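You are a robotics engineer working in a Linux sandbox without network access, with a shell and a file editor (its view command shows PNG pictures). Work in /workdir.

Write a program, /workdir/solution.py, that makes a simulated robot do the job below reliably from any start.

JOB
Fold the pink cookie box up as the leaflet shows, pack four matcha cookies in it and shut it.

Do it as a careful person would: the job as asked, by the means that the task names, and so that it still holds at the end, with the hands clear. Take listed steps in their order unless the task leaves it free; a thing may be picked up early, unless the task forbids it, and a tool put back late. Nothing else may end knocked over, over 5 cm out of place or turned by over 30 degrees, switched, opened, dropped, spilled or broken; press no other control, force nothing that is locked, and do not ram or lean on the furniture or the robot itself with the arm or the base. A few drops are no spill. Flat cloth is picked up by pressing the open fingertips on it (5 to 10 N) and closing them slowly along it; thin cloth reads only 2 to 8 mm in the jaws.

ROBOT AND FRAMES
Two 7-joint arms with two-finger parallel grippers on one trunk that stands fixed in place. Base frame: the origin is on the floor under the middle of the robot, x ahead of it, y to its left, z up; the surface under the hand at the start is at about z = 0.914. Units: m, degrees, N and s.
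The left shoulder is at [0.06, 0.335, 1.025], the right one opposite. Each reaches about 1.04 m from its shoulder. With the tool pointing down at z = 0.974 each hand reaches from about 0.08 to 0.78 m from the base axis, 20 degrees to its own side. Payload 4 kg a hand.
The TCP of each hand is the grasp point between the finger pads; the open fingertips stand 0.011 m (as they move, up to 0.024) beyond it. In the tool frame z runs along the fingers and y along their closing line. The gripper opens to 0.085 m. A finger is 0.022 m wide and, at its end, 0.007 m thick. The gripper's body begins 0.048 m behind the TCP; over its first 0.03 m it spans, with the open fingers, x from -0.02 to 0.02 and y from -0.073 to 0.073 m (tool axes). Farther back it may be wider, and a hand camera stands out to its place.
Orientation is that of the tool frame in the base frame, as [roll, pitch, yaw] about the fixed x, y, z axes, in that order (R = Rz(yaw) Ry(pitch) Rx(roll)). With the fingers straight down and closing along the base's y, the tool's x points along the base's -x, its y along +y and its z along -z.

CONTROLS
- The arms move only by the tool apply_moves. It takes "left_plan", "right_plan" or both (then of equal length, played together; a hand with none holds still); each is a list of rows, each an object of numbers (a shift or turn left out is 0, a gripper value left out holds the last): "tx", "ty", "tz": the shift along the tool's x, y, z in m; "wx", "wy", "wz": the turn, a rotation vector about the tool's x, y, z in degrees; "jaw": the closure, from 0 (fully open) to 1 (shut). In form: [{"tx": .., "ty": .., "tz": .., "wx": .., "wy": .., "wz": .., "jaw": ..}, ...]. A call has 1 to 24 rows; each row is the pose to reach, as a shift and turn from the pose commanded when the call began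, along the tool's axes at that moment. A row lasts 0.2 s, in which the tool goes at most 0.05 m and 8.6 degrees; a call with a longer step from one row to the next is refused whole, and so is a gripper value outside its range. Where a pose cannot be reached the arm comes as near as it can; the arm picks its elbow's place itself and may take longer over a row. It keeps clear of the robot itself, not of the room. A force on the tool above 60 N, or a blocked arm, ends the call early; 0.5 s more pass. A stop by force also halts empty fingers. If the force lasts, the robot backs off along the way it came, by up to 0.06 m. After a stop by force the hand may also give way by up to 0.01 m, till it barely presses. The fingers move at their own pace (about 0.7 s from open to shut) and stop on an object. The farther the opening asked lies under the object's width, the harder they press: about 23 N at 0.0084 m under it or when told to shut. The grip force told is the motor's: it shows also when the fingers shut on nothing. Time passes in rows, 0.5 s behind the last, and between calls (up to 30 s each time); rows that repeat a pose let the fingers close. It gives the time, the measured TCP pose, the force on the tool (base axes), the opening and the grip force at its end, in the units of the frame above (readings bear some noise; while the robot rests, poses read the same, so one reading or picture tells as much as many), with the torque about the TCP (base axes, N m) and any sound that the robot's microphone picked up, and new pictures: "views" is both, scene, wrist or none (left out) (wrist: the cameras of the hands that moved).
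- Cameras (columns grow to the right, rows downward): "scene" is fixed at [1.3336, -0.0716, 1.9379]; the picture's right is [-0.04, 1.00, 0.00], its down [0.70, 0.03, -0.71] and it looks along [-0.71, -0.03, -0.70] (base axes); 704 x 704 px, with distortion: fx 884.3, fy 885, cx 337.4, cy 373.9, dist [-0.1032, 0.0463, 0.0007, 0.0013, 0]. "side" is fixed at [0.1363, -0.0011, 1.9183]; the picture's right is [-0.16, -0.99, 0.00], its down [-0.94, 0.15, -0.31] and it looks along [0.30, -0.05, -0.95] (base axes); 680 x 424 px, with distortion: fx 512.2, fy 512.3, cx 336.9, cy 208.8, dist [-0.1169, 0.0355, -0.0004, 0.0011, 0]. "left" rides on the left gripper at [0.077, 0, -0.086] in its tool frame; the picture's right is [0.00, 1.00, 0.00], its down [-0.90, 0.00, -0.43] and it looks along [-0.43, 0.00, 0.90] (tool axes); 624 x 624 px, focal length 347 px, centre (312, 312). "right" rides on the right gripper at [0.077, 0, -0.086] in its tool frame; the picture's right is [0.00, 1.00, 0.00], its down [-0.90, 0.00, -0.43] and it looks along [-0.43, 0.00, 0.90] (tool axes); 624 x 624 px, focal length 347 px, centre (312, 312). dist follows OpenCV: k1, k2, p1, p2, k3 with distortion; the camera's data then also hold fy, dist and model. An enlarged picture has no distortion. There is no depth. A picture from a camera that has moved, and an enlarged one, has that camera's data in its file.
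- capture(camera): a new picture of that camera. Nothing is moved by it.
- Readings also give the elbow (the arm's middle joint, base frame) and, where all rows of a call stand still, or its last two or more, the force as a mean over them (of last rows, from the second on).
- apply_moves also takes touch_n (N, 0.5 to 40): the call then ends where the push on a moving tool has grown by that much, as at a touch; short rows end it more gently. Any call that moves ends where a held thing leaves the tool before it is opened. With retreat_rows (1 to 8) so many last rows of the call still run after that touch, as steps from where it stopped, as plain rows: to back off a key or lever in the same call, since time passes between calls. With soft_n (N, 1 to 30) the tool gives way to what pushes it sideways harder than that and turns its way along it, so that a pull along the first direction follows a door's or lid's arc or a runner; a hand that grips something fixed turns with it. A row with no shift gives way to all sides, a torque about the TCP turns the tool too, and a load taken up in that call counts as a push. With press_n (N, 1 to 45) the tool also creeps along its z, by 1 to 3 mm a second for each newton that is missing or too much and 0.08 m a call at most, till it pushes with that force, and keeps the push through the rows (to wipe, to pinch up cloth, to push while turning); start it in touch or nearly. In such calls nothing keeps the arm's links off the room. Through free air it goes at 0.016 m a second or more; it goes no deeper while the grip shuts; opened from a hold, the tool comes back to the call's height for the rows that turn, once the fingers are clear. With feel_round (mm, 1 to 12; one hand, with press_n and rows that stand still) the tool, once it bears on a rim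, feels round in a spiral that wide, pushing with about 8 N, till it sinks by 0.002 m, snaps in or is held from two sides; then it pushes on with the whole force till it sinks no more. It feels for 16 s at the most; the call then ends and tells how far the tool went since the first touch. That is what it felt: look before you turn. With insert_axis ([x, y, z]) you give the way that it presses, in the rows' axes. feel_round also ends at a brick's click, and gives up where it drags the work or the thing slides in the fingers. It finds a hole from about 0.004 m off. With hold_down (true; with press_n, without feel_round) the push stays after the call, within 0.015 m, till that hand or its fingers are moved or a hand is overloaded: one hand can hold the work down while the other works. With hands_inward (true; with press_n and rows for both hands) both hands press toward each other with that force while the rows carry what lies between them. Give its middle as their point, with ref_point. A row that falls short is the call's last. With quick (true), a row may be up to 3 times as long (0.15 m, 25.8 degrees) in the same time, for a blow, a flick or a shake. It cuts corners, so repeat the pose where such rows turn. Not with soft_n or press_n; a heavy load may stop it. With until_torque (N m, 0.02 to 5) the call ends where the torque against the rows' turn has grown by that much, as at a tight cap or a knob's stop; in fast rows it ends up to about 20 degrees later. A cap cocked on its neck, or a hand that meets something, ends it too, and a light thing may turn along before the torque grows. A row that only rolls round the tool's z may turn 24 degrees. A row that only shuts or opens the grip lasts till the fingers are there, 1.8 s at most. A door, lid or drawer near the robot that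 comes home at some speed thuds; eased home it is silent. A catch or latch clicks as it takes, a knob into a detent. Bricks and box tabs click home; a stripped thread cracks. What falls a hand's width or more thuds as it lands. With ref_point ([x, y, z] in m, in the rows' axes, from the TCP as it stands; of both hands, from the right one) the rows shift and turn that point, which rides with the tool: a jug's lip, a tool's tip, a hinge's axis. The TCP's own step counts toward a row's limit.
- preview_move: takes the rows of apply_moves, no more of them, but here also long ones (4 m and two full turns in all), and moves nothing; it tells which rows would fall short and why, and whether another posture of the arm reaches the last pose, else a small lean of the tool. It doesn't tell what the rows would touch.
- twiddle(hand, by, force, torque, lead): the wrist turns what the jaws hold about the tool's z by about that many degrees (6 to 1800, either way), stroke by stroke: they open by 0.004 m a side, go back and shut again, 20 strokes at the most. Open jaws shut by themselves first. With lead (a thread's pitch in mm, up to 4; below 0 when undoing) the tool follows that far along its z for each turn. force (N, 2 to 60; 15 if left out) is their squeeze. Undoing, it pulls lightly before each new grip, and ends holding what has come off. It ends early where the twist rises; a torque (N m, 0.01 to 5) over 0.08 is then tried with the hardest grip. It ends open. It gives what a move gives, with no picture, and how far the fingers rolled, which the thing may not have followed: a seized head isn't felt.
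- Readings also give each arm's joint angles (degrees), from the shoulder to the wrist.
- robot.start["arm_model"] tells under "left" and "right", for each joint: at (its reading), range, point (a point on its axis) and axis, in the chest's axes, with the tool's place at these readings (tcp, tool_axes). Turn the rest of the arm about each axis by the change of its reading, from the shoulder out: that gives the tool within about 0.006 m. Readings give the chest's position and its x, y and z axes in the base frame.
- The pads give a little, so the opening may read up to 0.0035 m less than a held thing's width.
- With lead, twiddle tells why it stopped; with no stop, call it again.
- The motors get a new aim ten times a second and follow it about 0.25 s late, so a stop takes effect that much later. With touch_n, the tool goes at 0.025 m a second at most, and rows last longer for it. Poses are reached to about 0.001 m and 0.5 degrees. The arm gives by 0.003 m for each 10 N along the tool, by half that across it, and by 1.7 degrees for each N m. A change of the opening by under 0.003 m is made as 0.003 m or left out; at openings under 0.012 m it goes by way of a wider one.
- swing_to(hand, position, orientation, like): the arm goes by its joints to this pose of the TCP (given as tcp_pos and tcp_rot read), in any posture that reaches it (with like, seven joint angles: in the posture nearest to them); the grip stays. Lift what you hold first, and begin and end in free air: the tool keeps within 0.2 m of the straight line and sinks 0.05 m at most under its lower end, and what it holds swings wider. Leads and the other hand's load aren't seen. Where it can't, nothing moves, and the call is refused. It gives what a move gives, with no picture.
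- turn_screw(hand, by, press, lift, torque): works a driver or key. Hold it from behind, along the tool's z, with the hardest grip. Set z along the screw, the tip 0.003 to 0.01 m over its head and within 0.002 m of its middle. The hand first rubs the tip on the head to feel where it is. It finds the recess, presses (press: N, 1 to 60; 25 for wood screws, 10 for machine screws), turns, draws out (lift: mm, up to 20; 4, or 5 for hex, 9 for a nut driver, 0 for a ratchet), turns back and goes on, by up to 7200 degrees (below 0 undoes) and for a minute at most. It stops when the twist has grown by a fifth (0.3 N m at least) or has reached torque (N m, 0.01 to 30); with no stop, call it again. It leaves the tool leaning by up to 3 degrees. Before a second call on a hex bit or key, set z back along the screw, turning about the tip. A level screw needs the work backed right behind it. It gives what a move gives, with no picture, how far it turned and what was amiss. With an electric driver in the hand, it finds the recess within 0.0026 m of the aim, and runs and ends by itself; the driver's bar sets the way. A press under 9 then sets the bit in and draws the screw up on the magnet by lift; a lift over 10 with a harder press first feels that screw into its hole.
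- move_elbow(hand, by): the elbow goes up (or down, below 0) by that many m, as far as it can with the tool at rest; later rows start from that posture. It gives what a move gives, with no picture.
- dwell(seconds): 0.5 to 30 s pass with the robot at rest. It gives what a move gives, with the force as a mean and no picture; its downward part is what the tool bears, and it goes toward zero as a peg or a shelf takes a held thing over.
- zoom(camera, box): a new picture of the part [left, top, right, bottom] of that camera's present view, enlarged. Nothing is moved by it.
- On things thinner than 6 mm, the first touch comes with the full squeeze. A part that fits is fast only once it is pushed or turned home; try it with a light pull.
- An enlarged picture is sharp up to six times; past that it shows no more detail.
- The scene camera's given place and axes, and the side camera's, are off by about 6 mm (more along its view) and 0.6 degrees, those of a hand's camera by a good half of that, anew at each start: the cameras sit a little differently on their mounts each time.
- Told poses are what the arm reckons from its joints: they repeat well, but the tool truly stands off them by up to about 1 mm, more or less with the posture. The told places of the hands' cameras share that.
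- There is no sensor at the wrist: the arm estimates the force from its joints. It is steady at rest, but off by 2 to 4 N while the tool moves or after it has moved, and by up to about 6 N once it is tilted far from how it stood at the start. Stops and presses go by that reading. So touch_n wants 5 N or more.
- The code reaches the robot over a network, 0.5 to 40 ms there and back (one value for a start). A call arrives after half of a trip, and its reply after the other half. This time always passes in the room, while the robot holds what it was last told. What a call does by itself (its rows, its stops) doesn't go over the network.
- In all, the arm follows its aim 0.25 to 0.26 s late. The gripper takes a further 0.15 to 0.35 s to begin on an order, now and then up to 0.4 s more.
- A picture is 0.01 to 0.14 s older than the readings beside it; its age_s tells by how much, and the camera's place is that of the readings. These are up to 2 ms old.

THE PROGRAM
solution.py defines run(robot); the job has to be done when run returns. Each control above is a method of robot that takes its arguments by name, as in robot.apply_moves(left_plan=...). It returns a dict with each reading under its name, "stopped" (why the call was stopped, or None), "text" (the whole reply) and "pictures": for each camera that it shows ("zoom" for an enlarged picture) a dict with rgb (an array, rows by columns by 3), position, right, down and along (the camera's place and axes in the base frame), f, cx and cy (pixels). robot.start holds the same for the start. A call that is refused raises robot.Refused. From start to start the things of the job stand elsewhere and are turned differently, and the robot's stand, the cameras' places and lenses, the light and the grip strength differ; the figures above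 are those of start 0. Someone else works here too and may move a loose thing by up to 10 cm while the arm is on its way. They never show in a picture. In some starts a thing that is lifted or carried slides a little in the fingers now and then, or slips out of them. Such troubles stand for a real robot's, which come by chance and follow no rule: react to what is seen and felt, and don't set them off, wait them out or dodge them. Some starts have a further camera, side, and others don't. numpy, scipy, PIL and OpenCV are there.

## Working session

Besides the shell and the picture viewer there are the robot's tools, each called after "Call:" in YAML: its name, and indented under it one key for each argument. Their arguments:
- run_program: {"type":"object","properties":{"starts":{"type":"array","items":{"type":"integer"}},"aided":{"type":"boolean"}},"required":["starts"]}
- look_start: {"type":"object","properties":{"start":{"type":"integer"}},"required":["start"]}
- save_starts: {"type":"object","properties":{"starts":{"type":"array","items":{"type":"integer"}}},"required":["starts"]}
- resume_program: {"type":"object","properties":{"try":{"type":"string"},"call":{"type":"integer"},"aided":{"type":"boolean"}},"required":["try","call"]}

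Start 0 reads:
time_s: 0.0
left_tcp_pos: [0.4078, 0.2134, 1.1505]
left_tcp_rot: [-180.0, 0.1, -179.9]
left_force: [0.0, 0.0, 0.0]
left_ft_torque: [0.0, 0.0, 0.0]
left_opening: 0.0851
left_grip_force: 0.0
left_joint angles: [4.2, 7.9, -17.0, 79.1, 2.3, 93.2, 159.0]
left_elbow: [0.117, 0.3322, 1.442]
right_tcp_pos: [0.4152, -0.1981, 1.156]
right_tcp_rot: [180.0, 0.0, -180.0]
right_force: [0.0, 0.0, 0.0]
right_ft_torque: [0.0, 0.0, 0.0]
right_opening: 0.0851
right_grip_force: 0.1
right_joint angles: [-14.3, 13.2, -45.9, 75.3, 9.5, 95.3, 150.1]
right_elbow: [0.1469, -0.36, 1.4351]
chest position: [-0.0002, -0.0001, 1.0247]
chest axes: [[1.0, -0.0002, 0.0], [0.0002, 1.0, 0.0], [0.0, 0.0, 1.0]]
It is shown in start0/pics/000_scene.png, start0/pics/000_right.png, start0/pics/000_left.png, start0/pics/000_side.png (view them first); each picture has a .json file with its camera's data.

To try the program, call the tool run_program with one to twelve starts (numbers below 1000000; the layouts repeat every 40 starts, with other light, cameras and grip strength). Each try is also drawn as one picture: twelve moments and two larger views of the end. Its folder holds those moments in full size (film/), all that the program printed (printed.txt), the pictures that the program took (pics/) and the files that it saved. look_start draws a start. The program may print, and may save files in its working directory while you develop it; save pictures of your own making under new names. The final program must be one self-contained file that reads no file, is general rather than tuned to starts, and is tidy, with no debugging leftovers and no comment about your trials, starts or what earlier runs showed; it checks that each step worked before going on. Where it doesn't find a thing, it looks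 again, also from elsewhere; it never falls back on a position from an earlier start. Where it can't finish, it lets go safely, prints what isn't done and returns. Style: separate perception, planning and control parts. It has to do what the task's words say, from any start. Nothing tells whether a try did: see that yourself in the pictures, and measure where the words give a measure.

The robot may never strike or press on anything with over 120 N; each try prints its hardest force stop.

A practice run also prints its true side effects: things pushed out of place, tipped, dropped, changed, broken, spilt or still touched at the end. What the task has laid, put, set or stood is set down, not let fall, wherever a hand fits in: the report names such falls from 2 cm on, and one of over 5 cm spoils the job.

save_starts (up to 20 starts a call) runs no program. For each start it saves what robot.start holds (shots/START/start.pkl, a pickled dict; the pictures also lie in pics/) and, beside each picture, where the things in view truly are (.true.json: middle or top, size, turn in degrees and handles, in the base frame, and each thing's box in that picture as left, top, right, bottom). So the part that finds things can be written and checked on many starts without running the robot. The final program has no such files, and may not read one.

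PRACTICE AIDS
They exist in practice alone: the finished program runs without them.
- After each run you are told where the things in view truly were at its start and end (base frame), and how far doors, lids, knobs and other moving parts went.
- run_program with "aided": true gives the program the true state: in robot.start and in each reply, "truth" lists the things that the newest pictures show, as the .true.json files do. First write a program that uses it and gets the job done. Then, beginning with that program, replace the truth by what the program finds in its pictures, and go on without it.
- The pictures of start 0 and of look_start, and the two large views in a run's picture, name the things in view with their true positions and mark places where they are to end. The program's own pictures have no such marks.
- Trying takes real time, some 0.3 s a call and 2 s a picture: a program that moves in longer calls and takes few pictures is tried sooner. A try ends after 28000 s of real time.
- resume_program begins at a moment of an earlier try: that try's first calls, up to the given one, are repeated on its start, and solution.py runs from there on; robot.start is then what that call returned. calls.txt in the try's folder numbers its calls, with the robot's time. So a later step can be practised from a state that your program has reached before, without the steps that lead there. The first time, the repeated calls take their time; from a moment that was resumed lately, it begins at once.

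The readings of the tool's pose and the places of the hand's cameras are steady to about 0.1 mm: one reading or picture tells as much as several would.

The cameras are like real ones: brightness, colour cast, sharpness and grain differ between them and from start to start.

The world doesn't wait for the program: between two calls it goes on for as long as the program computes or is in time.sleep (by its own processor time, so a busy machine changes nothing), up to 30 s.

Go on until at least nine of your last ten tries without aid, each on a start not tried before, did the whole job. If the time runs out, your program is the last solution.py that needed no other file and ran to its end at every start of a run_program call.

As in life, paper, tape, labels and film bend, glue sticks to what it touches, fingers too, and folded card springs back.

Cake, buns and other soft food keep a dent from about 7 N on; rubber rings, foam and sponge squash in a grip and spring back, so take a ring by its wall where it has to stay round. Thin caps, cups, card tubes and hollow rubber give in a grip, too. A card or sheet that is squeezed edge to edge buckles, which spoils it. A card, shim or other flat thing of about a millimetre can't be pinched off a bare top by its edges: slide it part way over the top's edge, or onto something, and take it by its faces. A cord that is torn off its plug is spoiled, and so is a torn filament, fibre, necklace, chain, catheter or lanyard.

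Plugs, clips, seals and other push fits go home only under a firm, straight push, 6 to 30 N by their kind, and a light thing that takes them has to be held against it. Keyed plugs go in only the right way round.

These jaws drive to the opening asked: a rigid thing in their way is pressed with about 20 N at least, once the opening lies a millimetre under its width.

```bash
cd /workdir; ls -laR . | head -60; for f in start0/pics/*.json; do echo $f; cat $f; echo; done; nproc; free -g; python3 -V
```

```text
.:
total 16
drwxr-xr-x  4 agent agent 4096 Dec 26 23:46 .
drwxr-xr-x 22 root  root  4096 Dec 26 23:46 ..
drwxr-xr-x  2 agent agent 4096 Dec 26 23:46 pics
drwxr-xr-x  3 agent agent 4096 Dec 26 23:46 start0

./pics:
total 8
drwxr-xr-x 2 agent agent 4096 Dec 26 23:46 .
drwxr-xr-x 4 agent agent 4096 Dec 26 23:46 ..

./start0:
total 12
drwxr-xr-x 3 agent agent 4096 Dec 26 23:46 .
drwxr-xr-x 4 agent agent 4096 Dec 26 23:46 ..
drwxr-xr-x 2 agent agent 4096 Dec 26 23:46 pics

./start0/pics:
total 2244
drwxr-xr-x 2 agent agent   4096 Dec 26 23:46 .
drwxr-xr-x 3 agent agent   4096 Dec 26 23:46 ..
-rw-r--r-- 1 agent agent    197 Jan  1  1970 000_left.json
-rw-r--r-- 1 agent agent 599593 Jan  1  1970 000_left.png
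-rw-r--r-- 1 agent agent    196 Jan  1  1970 000_right.json
-rw-r--r-- 1 agent agent 558914 Jan  1  1970 000_right.png
-rw-r--r-- 1 agent agent    277 Jan  1  1970 000_scene.json
-rw-r--r-- 1 agent agent 635745 Jan  1  1970 000_scene.png
-rw-r--r-- 1 agent agent    278 Jan  1  1970 000_side.json
-rw-r--r-- 1 agent agent 469851 Jan  1  1970 000_side.png
start0/pics/000_left.json
{"position": [0.3318, 0.2126, 1.2368], "right": [-0.0006, 1.0, -0.0005], "down": [0.9022, 0.0008, 0.4312], "along": [0.4312, -0.0002, -0.9022], "f": 347.1, "cx": 312.0, "cy": 312.0, "age_s": 0.085}
start0/pics/000_right.json
{"position": [0.337, -0.1979, 1.2418], "right": [0.002, 1.0, -0.0004], "down": [0.9025, -0.0016, 0.4306], "along": [0.4306, -0.0012, -0.9025], "f": 347.1, "cx": 312.0, "cy": 312.0, "age_s": 0.092}
start0/pics/000_scene.json
{"position": [1.3336, -0.0716, 1.9379], "right": [-0.0414, 0.9991, 0.0], "down": [0.7011, 0.0291, -0.7124], "along": [-0.7118, -0.0295, -0.7017], "f": 884.3, "cx": 337.4, "cy": 373.9, "fy": 885.0, "dist": [-0.1032, 0.0463, 0.0007, 0.0013, 0], "model": "radial", "age_s": 0.096}
start0/pics/000_side.json
{"position": [0.1363, -0.0011, 1.9183], "right": [-0.1572, -0.9876, 0.0], "down": [-0.9393, 0.1495, -0.3088], "along": [0.305, -0.0486, -0.9511], "f": 512.2, "cx": 336.9, "cy": 208.8, "fy": 512.3, "dist": [-0.1169, 0.0355, -0.0004, 0.0011, 0], "model": "radial", "age_s": 0.077}
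2
               total        used        free      shared  buff/cache   available
Mem:               3           0           3           0           0           3
Swap:              0           0           0
Python 3.13.15
```

View /workdir/start0/pics/000_scene.png

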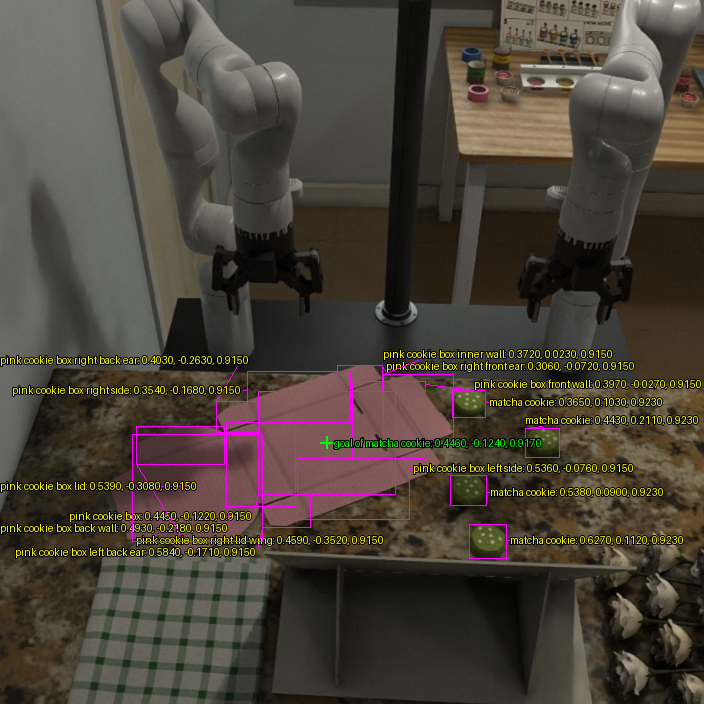

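View /workdir/start0/pics/000_right.png

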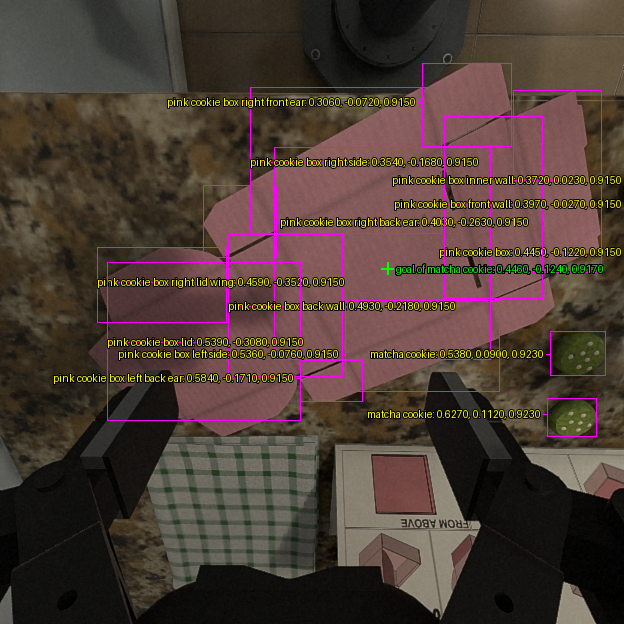

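View /workdir/start0/pics/000_left.png

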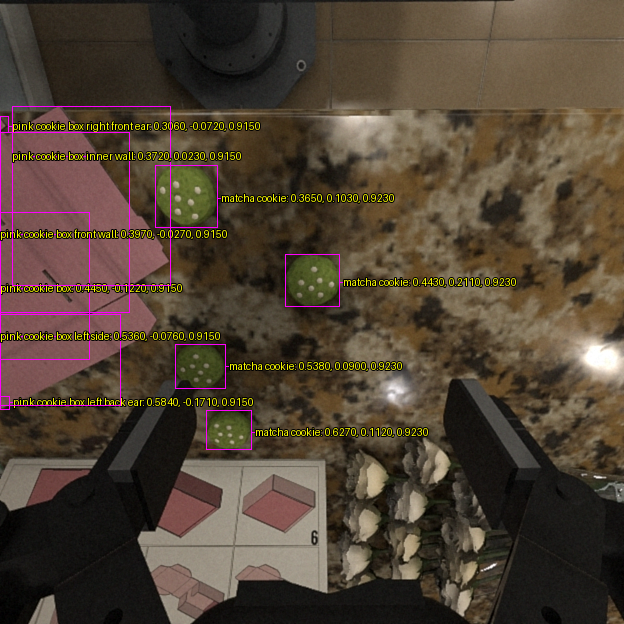

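View /workdir/start0/pics/000_side.png

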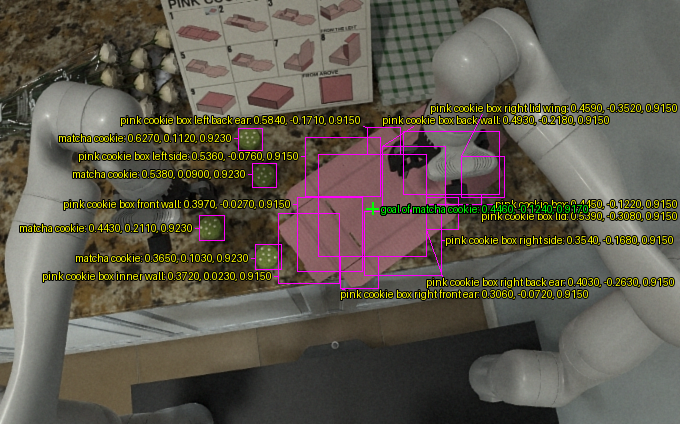

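Call:
save_starts:
  starts: [0,1,2,3,4,5,6,7,8,9,10,11,12,13,14,15,16,17,18,19]

```text
shots/0: start.pkl, pics/000_scene.true.json, pics/000_right.true.json, pics/000_left.true.json, pics/000_side.true.json
shots/1: start.pkl, pics/000_scene.true.json, pics/000_right.true.json, pics/000_left.true.json, pics/000_side.true.json
shots/2: start.pkl, pics/000_scene.true.json, pics/000_right.true.json, pics/000_left.true.json, pics/000_side.true.json
shots/3: start.pkl, pics/000_scene.true.json, pics/000_right.true.json, pics/000_left.true.json, pics/000_side.true.json
shots/4: start.pkl, pics/000_scene.true.json, pics/000_right.true.json, pics/000_left.true.json, pics/000_side.true.json
shots/5: start.pkl, pics/000_scene.true.json, pics/000_right.true.json, pics/000_left.true.json, pics/000_side.true.json
shots/6: start.pkl, pics/000_scene.true.json, pics/000_right.true.json, pics/000_left.true.json, pics/000_side.true.json
shots/7: start.pkl, pics/000_scene.true.json, pics/000_right.true.json, pics/000_left.true.json, pics/000_side.true.json
shots/8: start.pkl, pics/000_scene.true.json, pics/000_right.true.json, pics/000_left.true.json, pics/000_side.true.json
shots/9: start.pkl, pics/000_scene.true.json, pics/000_right.true.json, pics/000_left.true.json, pics/000_side.true.json
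shots/10: start.pkl, pics/000_scene.true.json, pics/000_right.true.json, pics/000_left.true.json, pics/000_side.true.json
shots/11: start.pkl, pics/000_scene.true.json, pics/000_right.true.json, pics/000_left.true.json, pics/000_side.true.json
shots/12: start.pkl, pics/000_scene.true.json, pics/000_right.true.json, pics/000_left.true.json, pics/000_side.true.json
shots/13: start.pkl, pics/000_scene.true.json, pics/000_right.true.json, pics/000_left.true.json, pics/000_side.true.json
shots/14: start.pkl, pics/000_scene.true.json, pics/000_right.true.json, pics/000_left.true.json, pics/000_side.true.json
shots/15: start.pkl, pics/000_scene.true.json, pics/000_right.true.json, pics/000_left.true.json, pics/000_side.true.json
shots/16: start.pkl, pics/000_scene.true.json, pics/000_right.true.json, pics/000_left.true.json, pics/000_side.true.json
shots/17: start.pkl, pics/000_scene.true.json, pics/000_right.true.json, pics/000_left.true.json, pics/000_side.true.json
shots/18: start.pkl, pics/000_scene.true.json, pics/000_right.true.json, pics/000_left.true.json, pics/000_side.true.json
shots/19: start.pkl, pics/000_scene.true.json, pics/000_right.true.json, pics/000_left.true.json, pics/000_side.true.json
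```

```bash
cd /workdir; ls; ls shots/0 shots/0/pics; cat shots/0/pics/*scene.true.json; python3 -c "
import pickle
d=pickle.load(open('shots/0/start.pkl','rb'))
for k,v in d.items():
    if k!='pictures': print(k,v)
print({k:list(v.keys()) for k,v in d['pictures'].items()})
"; pip list 2>/dev/null
```

```text
pics
shots
start0
shots/0:
pics
start.pkl

shots/0/pics:
000_left.json
000_left.png
000_left.true.json
000_right.json
000_right.png
000_right.true.json
000_scene.json
000_scene.png
000_scene.true.json
000_side.json
000_side.png
000_side.true.json
{"time_s": 0.0, "things": [{"name": "pink cookie box", "centre": [0.445, -0.122, 0.915], "size": [0.153, 0.163, 0.003], "yaw": -153.0, "tilt": 0, "foot_top_z": [0.914, 0.917], "box": [258, 391, 395, 494]}, {"name": "matcha cookie", "centre": [0.443, 0.211, 0.923], "size": [0.05, 0.049, 0.018], "yaw": -16.0, "tilt": 0, "foot_top_z": [0.914, 0.932], "box": [525, 428, 559, 457]}, {"name": "pink cookie box inside", "top": [0.446, -0.124, 0.917], "size": [0.126, 0.126], "yaw": -153.0}, {"name": "matcha cookie", "centre": [0.627, 0.112, 0.923], "size": [0.05, 0.049, 0.018], "yaw": 112.0, "tilt": 0, "foot_top_z": [0.914, 0.932], "box": [469, 524, 506, 558]}, {"name": "matcha cookie", "centre": [0.365, 0.103, 0.923], "size": [0.05, 0.049, 0.018], "yaw": -78.0, "tilt": 0, "foot_top_z": [0.914, 0.932], "box": [452, 390, 485, 417]}, {"name": "matcha cookie", "centre": [0.538, 0.09, 0.923], "size": [0.05, 0.049, 0.018], "yaw": 72.0, "tilt": 0, "foot_top_z": [0.914, 0.932], "box": [450, 475, 486, 505]}, {"name": "pink cookie box right back ear", "centre": [0.403, -0.263, 0.915], "handles": [[0.416, -0.28, 0.915]], "moves": "turns", "axis": [-0.89, -0.45, 0.0], "pivot": [0.389, -0.238, 0.915], "now": 0.0, "shut_open": [90.0, 0.0], "box":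 [216, 401, 259, 432]}, {"name": "pink cookie box right side", "centre": [0.354, -0.168, 0.915], "moves": "turns", "axis": [-0.45, 0.89, 0.0], "pivot": [0.377, -0.157, 0.915], "now": -0.0, "shut_open": [90.0, 0.0], "box": [247, 371, 350, 422]}, {"name": "pink cookie box back wall", "centre": [0.493, -0.218, 0.915], "moves": "turns", "axis": [-0.89, -0.45, 0.0], "pivot": [0.482, -0.195, 0.915], "now": -0.0, "shut_open": [90.0, 0.0], "box": [226, 422, 295, 506]}, {"name": "pink cookie box right lid wing", "centre": [0.459, -0.352, 0.915], "handles": [[0.451, -0.369, 0.915]], "moves": "turns", "axis": [-0.45, 0.89, 0.0], "pivot": [0.475, -0.341, 0.915], "now": 0.0, "shut_open": [90.0, 0.0], "box": [136, 426, 224, 464]}, {"name": "pink cookie box lid", "centre": [0.539, -0.308, 0.915], "moves": "turns", "axis": [-0.89, -0.45, 0.0], "pivot": [0.505, -0.24, 0.915], "now": 0.0, "shut_open": [90.0, 0.0], "box": [132, 434, 262, 541]}, {"name": "pink cookie box right front ear", "centre": [0.306, -0.072, 0.915], "handles": [[0.3, -0.05, 0.915]], "moves": "turns", "axis": [0.89, 0.45, 0.0], "pivot": [0.319, -0.099, 0.915], "now": -0.0, "shut_open": [90.0, 0.0], "box": [337, 365, 382, 391]}, {"name": "pink cookie box left back ear", "centre": [0.584, -0.171, 0.915], "handles": [[0.584, -0.195, 0.915]], "moves": "turns", "axis": [-0.89, -0.45, 0.0], "pivot": [0.572, -0.146, 0.915], "now": 0.0, "shut_open": [90.0, 0.0], "box": [262, 494, 310, 527]}, {"name": "pink cookie box left side", "centre": [0.536, -0.076, 0.915], "moves": "turns", "axis": [0.45, -0.89, 0.0], "pivot": [0.513, -0.088, 0.915], "now": -0.0, "shut_open": [90.0, 0.0], "box": [297, 458, 409, 519]}, {"name": "pink cookie box front wall", "centre": [0.397, -0.027, 0.915], "moves": "turns", "axis": [0.89, 0.45, 0.0], "pivot":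 [0.408, -0.049, 0.915], "now": -0.0, "shut_open": [90.0, 0.0], "box": [352, 381, 425, 458]}, {"name": "pink cookie box inner wall", "centre": [0.372, 0.023, 0.915], "handles": [[0.364, 0.038, 0.915]], "moves": "turns", "axis": [0.89, 0.45, 0.0], "pivot": [0.383, 0.001, 0.915], "now": 0.0, "shut_open": [90.0, 0.0], "box": [383, 374, 453, 445]}]}stopped None
text time_s: 0.0
left_tcp_pos: [0.4078, 0.2134, 1.1505]
left_tcp_rot: [-180.0, 0.1, -179.9]
left_force: [0.0, 0.0, 0.0]
left_ft_torque: [0.0, 0.0, 0.0]
left_opening: 0.0851
left_grip_force: 0.0
left_joint angles: [4.2, 7.9, -17.0, 79.1, 2.3, 93.2, 159.0]
left_elbow: [0.117, 0.3322, 1.442]
right_tcp_pos: [0.4152, -0.1981, 1.156]
right_tcp_rot: [180.0, 0.0, -180.0]
right_force: [0.0, 0.0, 0.0]
right_ft_torque: [0.0, 0.0, 0.0]
right_opening: 0.0851
right_grip_force: 0.1
right_joint angles: [-14.3, 13.2, -45.9, 75.3, 9.5, 95.3, 150.1]
right_elbow: [0.1469, -0.36, 1.4351]
chest position: [-0.0002, -0.0001, 1.0247]
chest axes: [[1.0, -0.0002, 0.0], [0.0002, 1.0, 0.0], [0.0, 0.0, 1.0]]
time_s 0.0
left_tcp_pos [0.4078, 0.2134, 1.1505]
left_tcp_rot [-180.0, 0.1, -179.9]
left_force [0.0, 0.0, 0.0]
left_ft_torque [0.0, 0.0, 0.0]
left_opening 0.0851
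left_grip_force 0.0
left_joint angles [4.2, 7.9, -17.0, 79.1, 2.3, 93.2, 159.0]
left_elbow [0.117, 0.3322, 1.442]
right_tcp_pos [0.4152, -0.1981, 1.156]
right_tcp_rot [180.0, 0.0, -180.0]
right_force [0.0, 0.0, 0.0]
right_ft_torque [0.0, 0.0, 0.0]
right_opening 0.0851
right_grip_force 0.1
right_joint angles [-14.3, 13.2, -45.9, 75.3, 9.5, 95.3, 150.1]
right_elbow [0.1469, -0.36, 1.4351]
chest position [-0.0002, -0.0001, 1.0247]
chest axes [[1.0, -0.0002, 0.0], [0.0002, 1.0, 0.0], [0.0, 0.0, 1.0]]
arm_model {'left': {'at': [4.16, 7.94, -16.96, 79.1, 2.3, 93.24, 159.04], 'range': [[-175.0, 175.0], [-126.0, 126.0], [-175.0, 175.0], [2.0, 145.0], [-175.0, 175.0], [-117.0, 117.0], [-175.0, 175.0]], 'point': [[0.06, 0.33, -0.1284], [0.0604, 0.3354, 0.0], [0.0898, 0.3396, 0.2084], [0.1165, 0.3316, 0.417], [0.3088, 0.2516, 0.4292], [0.4075, 0.2139, 0.4353], [0.4076, 0.2136, 0.2679]], 'axis': [[0.0, 0.0, -1.0], [0.0725, 0.9974, 0.0], [0.1378, -0.01, 0.9904], [0.3574, 0.9331, -0.0403], [0.9331, -0.3549, 0.0575], [0.3555, 0.9347, -0.0001], [0.0009, -0.0005, -1.0]], 'slides': [False, False, False, False, False, False, False], 'tcp': [0.4077, 0.2136, 0.1258], 'tool_axes': [[-1.0, -0.0023, -0.0009], [-0.0023, 1.0, -0.0005], [0.0009, -0.0005, -1.0]]}, 'right': {'at': [-14.29, 13.23, -45.88, 75.31, 9.52, 95.32, 150.05], 'range': [[-175.0, 175.0], [-126.0, 126.0], [-175.0, 175.0], [2.0, 145.0], [-175.0, 175.0], [-117.0, 117.0], [-175.0, 175.0]], 'point': [[0.06, -0.33, -0.1284], [0.0587, -0.3352, 0.0], [0.1038, -0.3533, 0.2048], [0.1472, -0.3598, 0.4106], [0.3238, -0.2508, 0.431], [0.4151, -0.198, 0.4408], [0.4151, -0.1979, 0.2734]], 'axis': [[0.0, 0.0, 1.0], [0.2469, 0.9691, 0.0], [-0.2217, 0.0565, -0.9735], [-0.5054, 0.8471, 0.1643], [-0.8629, -0.4968, -0.0927], [-0.4989, 0.8666, -0.0004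], [-0.0002, 0.0004, 1.0]], 'slides': [False, False, False, False, False, False, False], 'tcp': [0.4151, -0.198, 0.1313], 'tool_axes': [[-1.0, 0.0003, -0.0002], [0.0003, 1.0, -0.0004], [0.0002, -0.0004, -1.0]]}}
{'scene': ['position', 'right', 'down', 'along', 'f', 'cx', 'cy', 'fy', 'dist', 'model', 'age_s', 'rgb'], 'right': ['position', 'right', 'down', 'along', 'f', 'cx', 'cy', 'age_s', 'rgb'], 'left': ['position', 'right', 'down', 'along', 'f', 'cx', 'cy', 'age_s', 'rgb'], 'side': ['position', 'right', 'down', 'along', 'f', 'cx', 'cy', 'fy', 'dist', 'model', 'age_s', 'rgb']}
```

```bash
cd /workdir; cat > tools_sheet.py <<'EOF'
import sys, pickle, numpy as np
from PIL import Image, ImageDraw
def sheet(ims, cols, out, labels=None, size=None):
    if size: ims=[i.resize((size,int(i.height*size/i.width)),Image.LANCZOS) for i in ims]
    w=max(i.width for i in ims); h=max(i.height for i in ims)
    rows=(len(ims)+cols-1)//cols
    S=Image.new('RGB',(w*cols,h*rows))
    for k,i in enumerate(ims):
        S.paste(i,((k%cols)*w,(k//cols)*h))
        if labels: ImageDraw.Draw(S).text(((k%cols)*w+4,(k//cols)*h+4),str(labels[k]),fill=(255,255,0))
    S.save(out)
EOF
mkdir -p v; python3 -c "
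from tools_sheet import *
import json
ims=[]
for s in range(20):
    d=pickle.load(open(f'shots/{s}/start.pkl','rb'))
    ims.append(Image.fromarray(d['pictures']['scene']['rgb']))
    t=json.load(open(f'shots/{s}/pics/000_scene.true.json'))['things']
    b=[x for x in t if x['name']=='pink cookie box'][0]
    print(s,b['centre'],b['size'],b['yaw'],d['left_tcp_pos'],d['right_tcp_pos'],[ (x['name'][:8],x['centre'][:2]) for x in t if not x['name'].startswith('pink')])
sheet(ims[:12],4,'v/a.png',list(range(12)),450)
sheet(ims[12:],4,'v/b.png',list(range(12,20)),450)
"
cat > solution.py <<'EOF'
def run(robot):
    r=robot.zoom(camera='side',box=[160,0,385,125])
    r=robot.zoom(camera='side',box=[165,0,275,110])
    r=robot.zoom(camera='side',box=[265,0,375,110])
    print(r['text'])
    print({k:(v if k!='rgb' else v.shape) for k,v in r['pictures']['zoom'].items()})
    r=robot.swing_to(hand='right',position=[0.52,-0.03,1.22],orientation=[180,-20,180])
    print(r['text'])
    r=robot.capture(camera='right')
    r=robot.swing_to(hand='right',position=[0.45,-0.2,1.25],orientation=[180,0,180])
    r=robot.capture(camera='right')
EOF
```

```text
0 [0.445, -0.122, 0.915] [0.153, 0.163, 0.003] -153.0 [0.4078, 0.2134, 1.1505] [0.4152, -0.1981, 1.156] [('matcha c', [0.443, 0.211]), ('matcha c', [0.627, 0.112]), ('matcha c', [0.365, 0.103]), ('matcha c', [0.538, 0.09])]
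1 [0.653, -0.16, 0.915] [0.153, 0.163, 0.003] 160.0 [0.3411, 0.1584, 1.1996] [0.35, -0.1362, 1.2081] [('matcha c', [0.581, 0.132]), ('matcha c', [0.702, 0.186]), ('matcha c', [0.664, 0.105]), ('matcha c', [0.508, 0.127])]
2 [0.612, -0.11, 0.915] [0.153, 0.163, 0.003] 169.0 [0.4066, 0.2147, 1.1253] [0.3596, -0.1118, 1.1587] [('matcha c', [0.668, 0.205]), ('matcha c', [0.517, 0.119]), ('matcha c', [0.589, 0.159]), ('matcha c', [0.737, 0.122])]
3 [0.488, -0.047, 0.915] [0.153, 0.163, 0.003] -173.0 [0.3908, 0.2425, 1.161] [0.3693, -0.069, 1.1736] [('matcha c', [0.496, 0.172]), ('matcha c', [0.576, 0.172]), ('matcha c', [0.621, 0.262]), ('matcha c', [0.476, 0.266])]
4 [0.518, -0.11, 0.915] [0.153, 0.163, 0.003] 166.0 [0.3416, 0.157, 1.1657] [0.4323, -0.1557, 1.1256] [('matcha c', [0.562, 0.127]), ('matcha c', [0.483, 0.168]), ('matcha c', [0.407, 0.171]), ('matcha c', [0.649, 0.164])]
5 [0.512, -0.203, 0.915] [0.153, 0.163, 0.003] 172.0 [0.4463, 0.1095, 1.1254] [0.3429, -0.1547, 1.1882] [('matcha c', [0.654, -0.011]), ('matcha c', [0.576, 0.072]), ('matcha c', [0.419, 0.045]), ('matcha c', [0.492, 0.099]), ('white ro', [0.769, 0.399]), ('white ro', [0.752, 0.436])]
6 [0.48, -0.193, 0.915] [0.153, 0.163, 0.003] 150.0 [0.3567, 0.1206, 1.1634] [0.3493, -0.1394, 1.2148] [('matcha c', [0.644, 0.153]), ('matcha c', [0.417, 0.086]), ('matcha c', [0.494, 0.093]), ('matcha c', [0.576, 0.072])]
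7 [0.417, -0.109, 0.915] [0.153, 0.163, 0.003] -162.0 [0.3937, 0.2373, 1.1256] [0.3616, -0.1034, 1.2073] [('matcha c', [0.406, 0.169]), ('matcha c', [0.491, 0.114]), ('matcha c', [0.453, 0.269]), ('matcha c', [0.598, 0.188]), ('white ro', [0.702, 0.536])]
8 [0.527, -0.097, 0.915] [0.153, 0.163, 0.003] -173.0 [0.398, 0.2302, 1.1606] [0.4474, -0.1072, 1.1255] [('matcha c', [0.478, 0.173]), ('matcha c', [0.656, 0.108]), ('matcha c', [0.575, 0.214]), ('matcha c', [0.464, 0.263])]
9 [0.465, -0.21, 0.915] [0.153, 0.163, 0.003] 170.0 [0.3681, 0.0775, 1.1471] [0.3675, -0.276, 1.2057] [('matcha c', [0.564, 0.045]), ('matcha c', [0.306, 0.033]), ('matcha c', [0.476, 0.022]), ('matcha c', [0.398, 0.042])]
10 [0.591, -0.133, 0.915] [0.153, 0.163, 0.003] 148.0 [0.3274, 0.1848, 1.1898] [0.425, -0.1743, 1.1554] [('matcha c', [0.535, 0.091]), ('matcha c', [0.752, 0.099]), ('matcha c', [0.516, 0.166]), ('matcha c', [0.643, 0.109])]
11 [0.479, -0.003, 0.915] [0.153, 0.163, 0.003] 169.0 [0.311, 0.339, 1.2081] [0.4599, 0.01, 1.1537] [('matcha c', [0.526, 0.222]), ('matcha c', [0.566, 0.301]), ('matcha c', [0.375, 0.224]), ('matcha c', [0.428, 0.315])]
12 [0.483, -0.129, 0.915] [0.153, 0.163, 0.003] -180.0 [0.3127, 0.2092, 1.2431] [0.4303, -0.1624, 1.1255] [('matcha c', [0.307, 0.119]), ('matcha c', [0.383, 0.128]), ('matcha c', [0.573, 0.133]), ('matcha c', [0.474, 0.123])]
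13 [0.503, -0.089, 0.915] [0.153, 0.163, 0.003] 178.0 [0.3285, 0.1826, 1.1951] [0.3645, -0.0924, 1.1634] [('matcha c', [0.413, 0.232]), ('matcha c', [0.663, 0.173]), ('matcha c', [0.492, 0.162]), ('matcha c', [0.573, 0.22])]
14 [0.635, -0.144, 0.915] [0.153, 0.163, 0.003] -174.0 [0.3634, 0.0969, 1.1924] [0.3504, -0.1374, 1.1691] [('matcha c', [0.543, 0.089]), ('matcha c', [0.626, 0.072]), ('matcha c', [0.463, 0.04]), ('matcha c', [0.706, 0.072])]
15 [0.606, -0.231, 0.915] [0.153, 0.163, 0.003] 162.0 [0.3622, 0.1047, 1.1657] [0.3086, -0.2148, 1.2254] [('matcha c', [0.626, 0.022]), ('matcha c', [0.516, 0.02]), ('matcha c', [0.588, 0.106]), ('matcha c', [0.711, 0.007])]
16 [0.53, -0.106, 0.915] [0.153, 0.163, 0.003] 160.0 [0.3447, 0.1502, 1.2127] [0.3564, -0.1194, 1.1907] [('matcha c', [0.543, 0.199]), ('matcha c', [0.621, 0.165]), ('matcha c', [0.705, 0.22]), ('matcha c', [0.463, 0.116])]
17 [0.535, -0.112, 0.915] [0.153, 0.163, 0.003] 176.0 [0.3872, 0.2476, 1.1612] [0.3587, -0.1137, 1.2134] [('matcha c', [0.353, 0.033]), ('matcha c', [0.397, 0.131]), ('matcha c', [0.59, 0.151]), ('matcha c', [0.487, 0.178]), ('white ro', [0.702, 0.486]), ('white ro', [0.719, 0.449])]
18 [0.496, -0.177, 0.915] [0.153, 0.163, 0.003] 165.0 [0.3539, 0.1275, 1.2125] [0.4005, -0.2253, 1.1528] [('matcha c', [0.527, 0.176]), ('matcha c', [0.441, 0.109]), ('matcha c', [0.399, 0.019]), ('matcha c', [0.605, 0.157])]
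19 [0.535, -0.197, 0.915] [0.153, 0.163, 0.003] 164.0 [0.4299, 0.1639, 1.1256] [0.3315, -0.1779, 1.2129] [('matcha c', [0.483, 0.047]), ('matcha c', [0.65, 0.041]), ('matcha c', [0.57, 0.067]), ('matcha c', [0.4, -0.004]), ('white ro', [0.752, 0.386]), ('white ro', [0.769, 0.349])]
```

View /workdir/v/a.png

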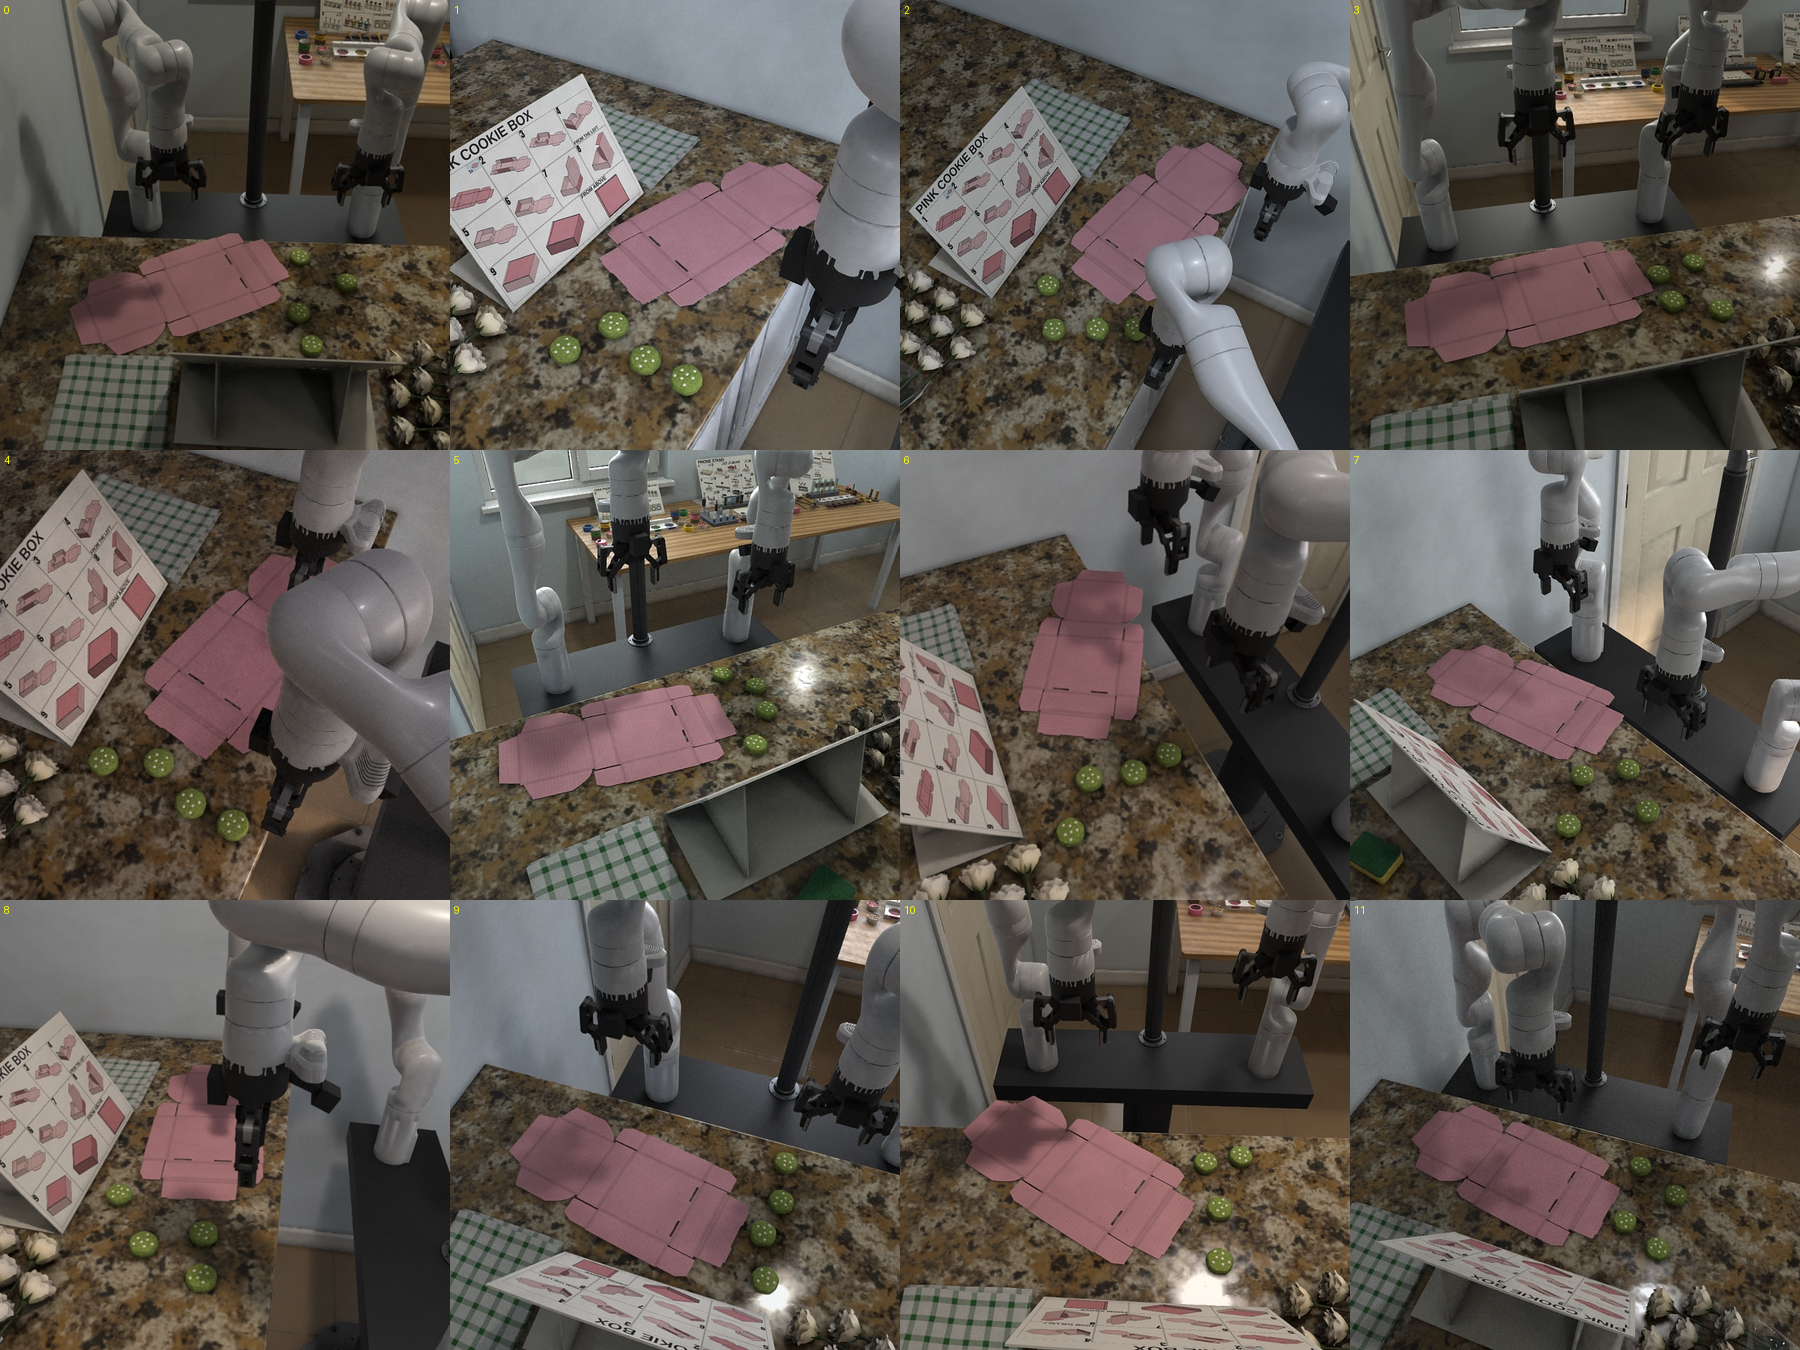

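Call:
run_program:
  starts: [0]
  aided: true

```text
start 0: the program crashed; ended at 0 s after 4 calls; force stops 0; side effects: none; picture: runs/002_start0/film.png
truly, at the start (base frame, m): pink cookie box middle [0.445, -0.122, 0.915], turned -153.0 degrees; matcha cookie middle [0.443, 0.211, 0.923], turned -16.0 degrees; pink cookie box inside top [0.446, -0.124, 0.917], turned -153.0 degrees; matcha cookie middle [0.627, 0.112, 0.923], turned 112.0 degrees; matcha cookie middle [0.365, 0.103, 0.923], turned -78.0 degrees; matcha cookie middle [0.538, 0.09, 0.923], turned 72.0 degrees; pink cookie box right back ear middle [0.403, -0.263, 0.915], turned to 0.0 degrees (shut 90.0, open 0.0); pink cookie box right side middle [0.354, -0.168, 0.915], turned to -0.0 degrees (shut 90.0, open 0.0); pink cookie box back wall middle [0.493, -0.218, 0.915], turned to -0.0 degrees (shut 90.0, open 0.0); pink cookie box right lid wing middle [0.459, -0.352, 0.915], turned to 0.0 degrees (shut 90.0, open 0.0); pink cookie box lid middle [0.539, -0.308, 0.915], turned to 0.0 degrees (shut 90.0, open 0.0); pink cookie box right front ear middle [0.306, -0.072, 0.915], turned to -0.0 degrees (shut 90.0, open 0.0); pink cookie box left back ear middle [0.584, -0.171, 0.915], turned to 0.0 degrees (shut 90.0, open 0.0); pink cookie box left side middle [0.536, -0.076, 0.915], turned to -0.0 degrees (shut 90.0, open 0.0); pink cookie box front wall middle [0.397, -0.027, 0.915], turned to -0.0 degrees (shut 90.0, open 0.0); pink cookie box inner wall middle [0.372, 0.023, 0.915], turned to 0.0 degrees (shut 90.0, open 0.0)
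truly, at the end (base frame, m): pink cookie box middle [0.445, -0.122, 0.915], turned -153.0 degrees; matcha cookie middle [0.443, 0.211, 0.923], turned -16.0 degrees; pink cookie box inside top [0.446, -0.124, 0.917], turned -153.0 degrees; matcha cookie middle [0.627, 0.112, 0.923], turned 112.0 degrees; matcha cookie middle [0.365, 0.103, 0.923], turned -78.0 degrees; matcha cookie middle [0.538, 0.09, 0.923], turned 72.0 degrees; pink cookie box right back ear middle [0.403, -0.263, 0.915], turned to 0.0 degrees (shut 90.0, open 0.0); pink cookie box right side middle [0.354, -0.168, 0.915], turned to -0.0 degrees (shut 90.0, open 0.0); pink cookie box back wall middle [0.493, -0.218, 0.915], turned to -0.0 degrees (shut 90.0, open 0.0); pink cookie box right lid wing middle [0.459, -0.352, 0.915], turned to 0.0 degrees (shut 90.0, open 0.0); pink cookie box lid middle [0.539, -0.308, 0.915], turned to 0.0 degrees (shut 90.0, open 0.0); pink cookie box right front ear middle [0.306, -0.072, 0.915], turned to -0.0 degrees (shut 90.0, open 0.0); pink cookie box left back ear middle [0.584, -0.171, 0.915], turned to 0.0 degrees (shut 90.0, open 0.0); pink cookie box left side middle [0.536, -0.076, 0.915], turned to -0.0 degrees (shut 90.0, open 0.0); pink cookie box front wall middle [0.397, -0.027, 0.915], turned to -0.0 degrees (shut 90.0, open 0.0); pink cookie box inner wall middle [0.372, 0.023, 0.915], turned to 0.0 degrees (shut 90.0, open 0.0)
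truly, parts that move: pink cookie box right back ear turns from 90 (shut) to 0 (open) degrees: 0 at the start, 0 to 0 on the way, 0 at the end; pink cookie box right side turns from 90 (shut) to 0 (open) degrees: -0 at the start, -0 to -0 on the way, -0 at the end; pink cookie box back wall turns from 90 (shut) to 0 (open) degrees: -0 at the start, -0 to -0 on the way, -0 at the end; pink cookie box right lid wing turns from 90 (shut) to 0 (open) degrees: 0 at the start, 0 to 0 on the way, 0 at the end; pink cookie box lid turns from 90 (shut) to 0 (open) degrees: 0 at the start, 0 to 0 on the way, 0 at the end; pink cookie box right front ear turns from 90 (shut) to 0 (open) degrees: -0 at the start, -0 to -0 on the way, -0 at the end; pink cookie box left back ear turns from 90 (shut) to 0 (open) degrees: 0 at the start, 0 to 0 on the way, 0 at the end; pink cookie box left side turns from 90 (shut) to 0 (open) degrees: -0 at the start, -0 to -0 on the way, -0 at the end
3.71 times; it has an f, cx and cy of its own
{'position': array([ 1.3630e-01, -1.1000e-03,  1.9183e+00]), 'right': array([-0.1572, -0.9876,  0.    ]), 'down': array([-0.9393,  0.1495, -0.3088]), 'along': array([ 0.305 , -0.0486, -0.9511]), 'f': 1900.4, 'cx': 404.6, 'cy': 791.3, 'age_s': 0.067, 'rgb': (423, 680, 3)}
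Traceback (most recent call last):
  File "solution.py", line 7, in run
    r=robot.swing_to(hand='right',position=[0.52,-0.03,1.22],orientation=[180,-20,180])
Refused: it found no way there; nothing moved
```

```bash
cd /workdir; ls runs/*/ runs/*/pics; cat > solution.py <<'EOF'
def run(robot):
    r=robot.zoom(camera='scene',box=[0,110,330,490])
    print(r['text'])
    for b in ([0,200,130,350],[90,140,230,290],[0,310,140,480],[100,230,250,400],[170,150,310,350]):
        r=robot.zoom(camera='scene',box=b)
EOF
```

```text
runs/002_start0/:
calls.txt
film
film.png
pics
printed.txt
solution.py

runs/002_start0/pics:
000_left.json
000_left.png
000_right.json
000_right.png
000_scene.json
000_scene.png
000_side.json
000_side.png
001_zoom.json
001_zoom.png
002_zoom.json
002_zoom.png
003_zoom.json
003_zoom.png
```

Call:
run_program:
  starts: [1]

```text
start 1: the program ran to its end; ended at 0 s after 6 calls; force stops 0; side effects: none; picture: runs/003_start1/film.png
truly, at the start (base frame, m): pink cookie box middle [0.653, -0.16, 0.915], turned 160.0 degrees; matcha cookie middle [0.581, 0.132, 0.923], turned -6.0 degrees; pink cookie box inside top [0.652, -0.162, 0.917], turned 160.0 degrees; matcha cookie middle [0.702, 0.186, 0.923], turned 104.0 degrees; matcha cookie middle [0.664, 0.105, 0.923], turned 52.0 degrees; matcha cookie middle [0.508, 0.127, 0.923], turned -80.0 degrees; pink cookie box right back ear middle [0.522, -0.227, 0.915], turned to 0.0 degrees (shut 90.0, open 0.0); pink cookie box right side middle [0.557, -0.126, 0.915], turned to -0.0 degrees (shut 90.0, open 0.0); pink cookie box right lid wing middle [0.496, -0.329, 0.915], turned to 0.0 degrees (shut 90.0, open 0.0); pink cookie box right front ear middle [0.593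, -0.025, 0.915], turned to -0.0 degrees (shut 90.0, open 0.0); pink cookie box back wall middle [0.617, -0.261, 0.915], turned to -0.0 degrees (shut 90.0, open 0.0); pink cookie box lid middle [0.583, -0.357, 0.915], turned to 0.0 degrees (shut 90.0, open 0.0)
truly, at the end (base frame, m): pink cookie box middle [0.653, -0.16, 0.915], turned 160.0 degrees; matcha cookie middle [0.581, 0.132, 0.923], turned -6.0 degrees; pink cookie box inside top [0.652, -0.162, 0.917], turned 160.0 degrees; matcha cookie middle [0.702, 0.186, 0.923], turned 104.0 degrees; matcha cookie middle [0.664, 0.105, 0.923], turned 52.0 degrees; matcha cookie middle [0.508, 0.127, 0.923], turned -80.0 degrees; pink cookie box right back ear middle [0.522, -0.227, 0.915], turned to 0.0 degrees (shut 90.0, open 0.0); pink cookie box right side middle [0.557, -0.126, 0.915], turned to -0.0 degrees (shut 90.0, open 0.0); pink cookie box right lid wing middle [0.496, -0.329, 0.915], turned to 0.0 degrees (shut 90.0, open 0.0); pink cookie box right front ear middle [0.593, -0.025, 0.915], turned to -0.0 degrees (shut 90.0, open 0.0); pink cookie box back wall middle [0.617, -0.261, 0.915], turned to -0.0 degrees (shut 90.0, open 0.0); pink cookie box lid middle [0.583, -0.357, 0.915], turned to 0.0 degrees (shut 90.0, open 0.0)
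truly, parts that move: pink cookie box right back ear turns from 90 (shut) to 0 (open) degrees: 0 at the start, 0 to 0 on the way, 0 at the end; pink cookie box right side turns from 90 (shut) to 0 (open) degrees: -0 at the start, -0 to -0 on the way, -0 at the end; pink cookie box right lid wing turns from 90 (shut) to 0 (open) degrees: 0 at the start, 0 to 0 on the way, 0 at the end; pink cookie box right front ear turns from 90 (shut) to 0 (open) degrees: -0 at the start, -0 to -0 on the way, -0 at the end; pink cookie box back wall turns from 90 (shut) to 0 (open) degrees: -0 at the start, -0 to -0 on the way, -0 at the end; pink cookie box lid turns from 90 (shut) to 0 (open) degrees: 0 at the start, 0 to 0 on the way, 0 at the end
1.80 times; it has an f, cx and cy of its own
```

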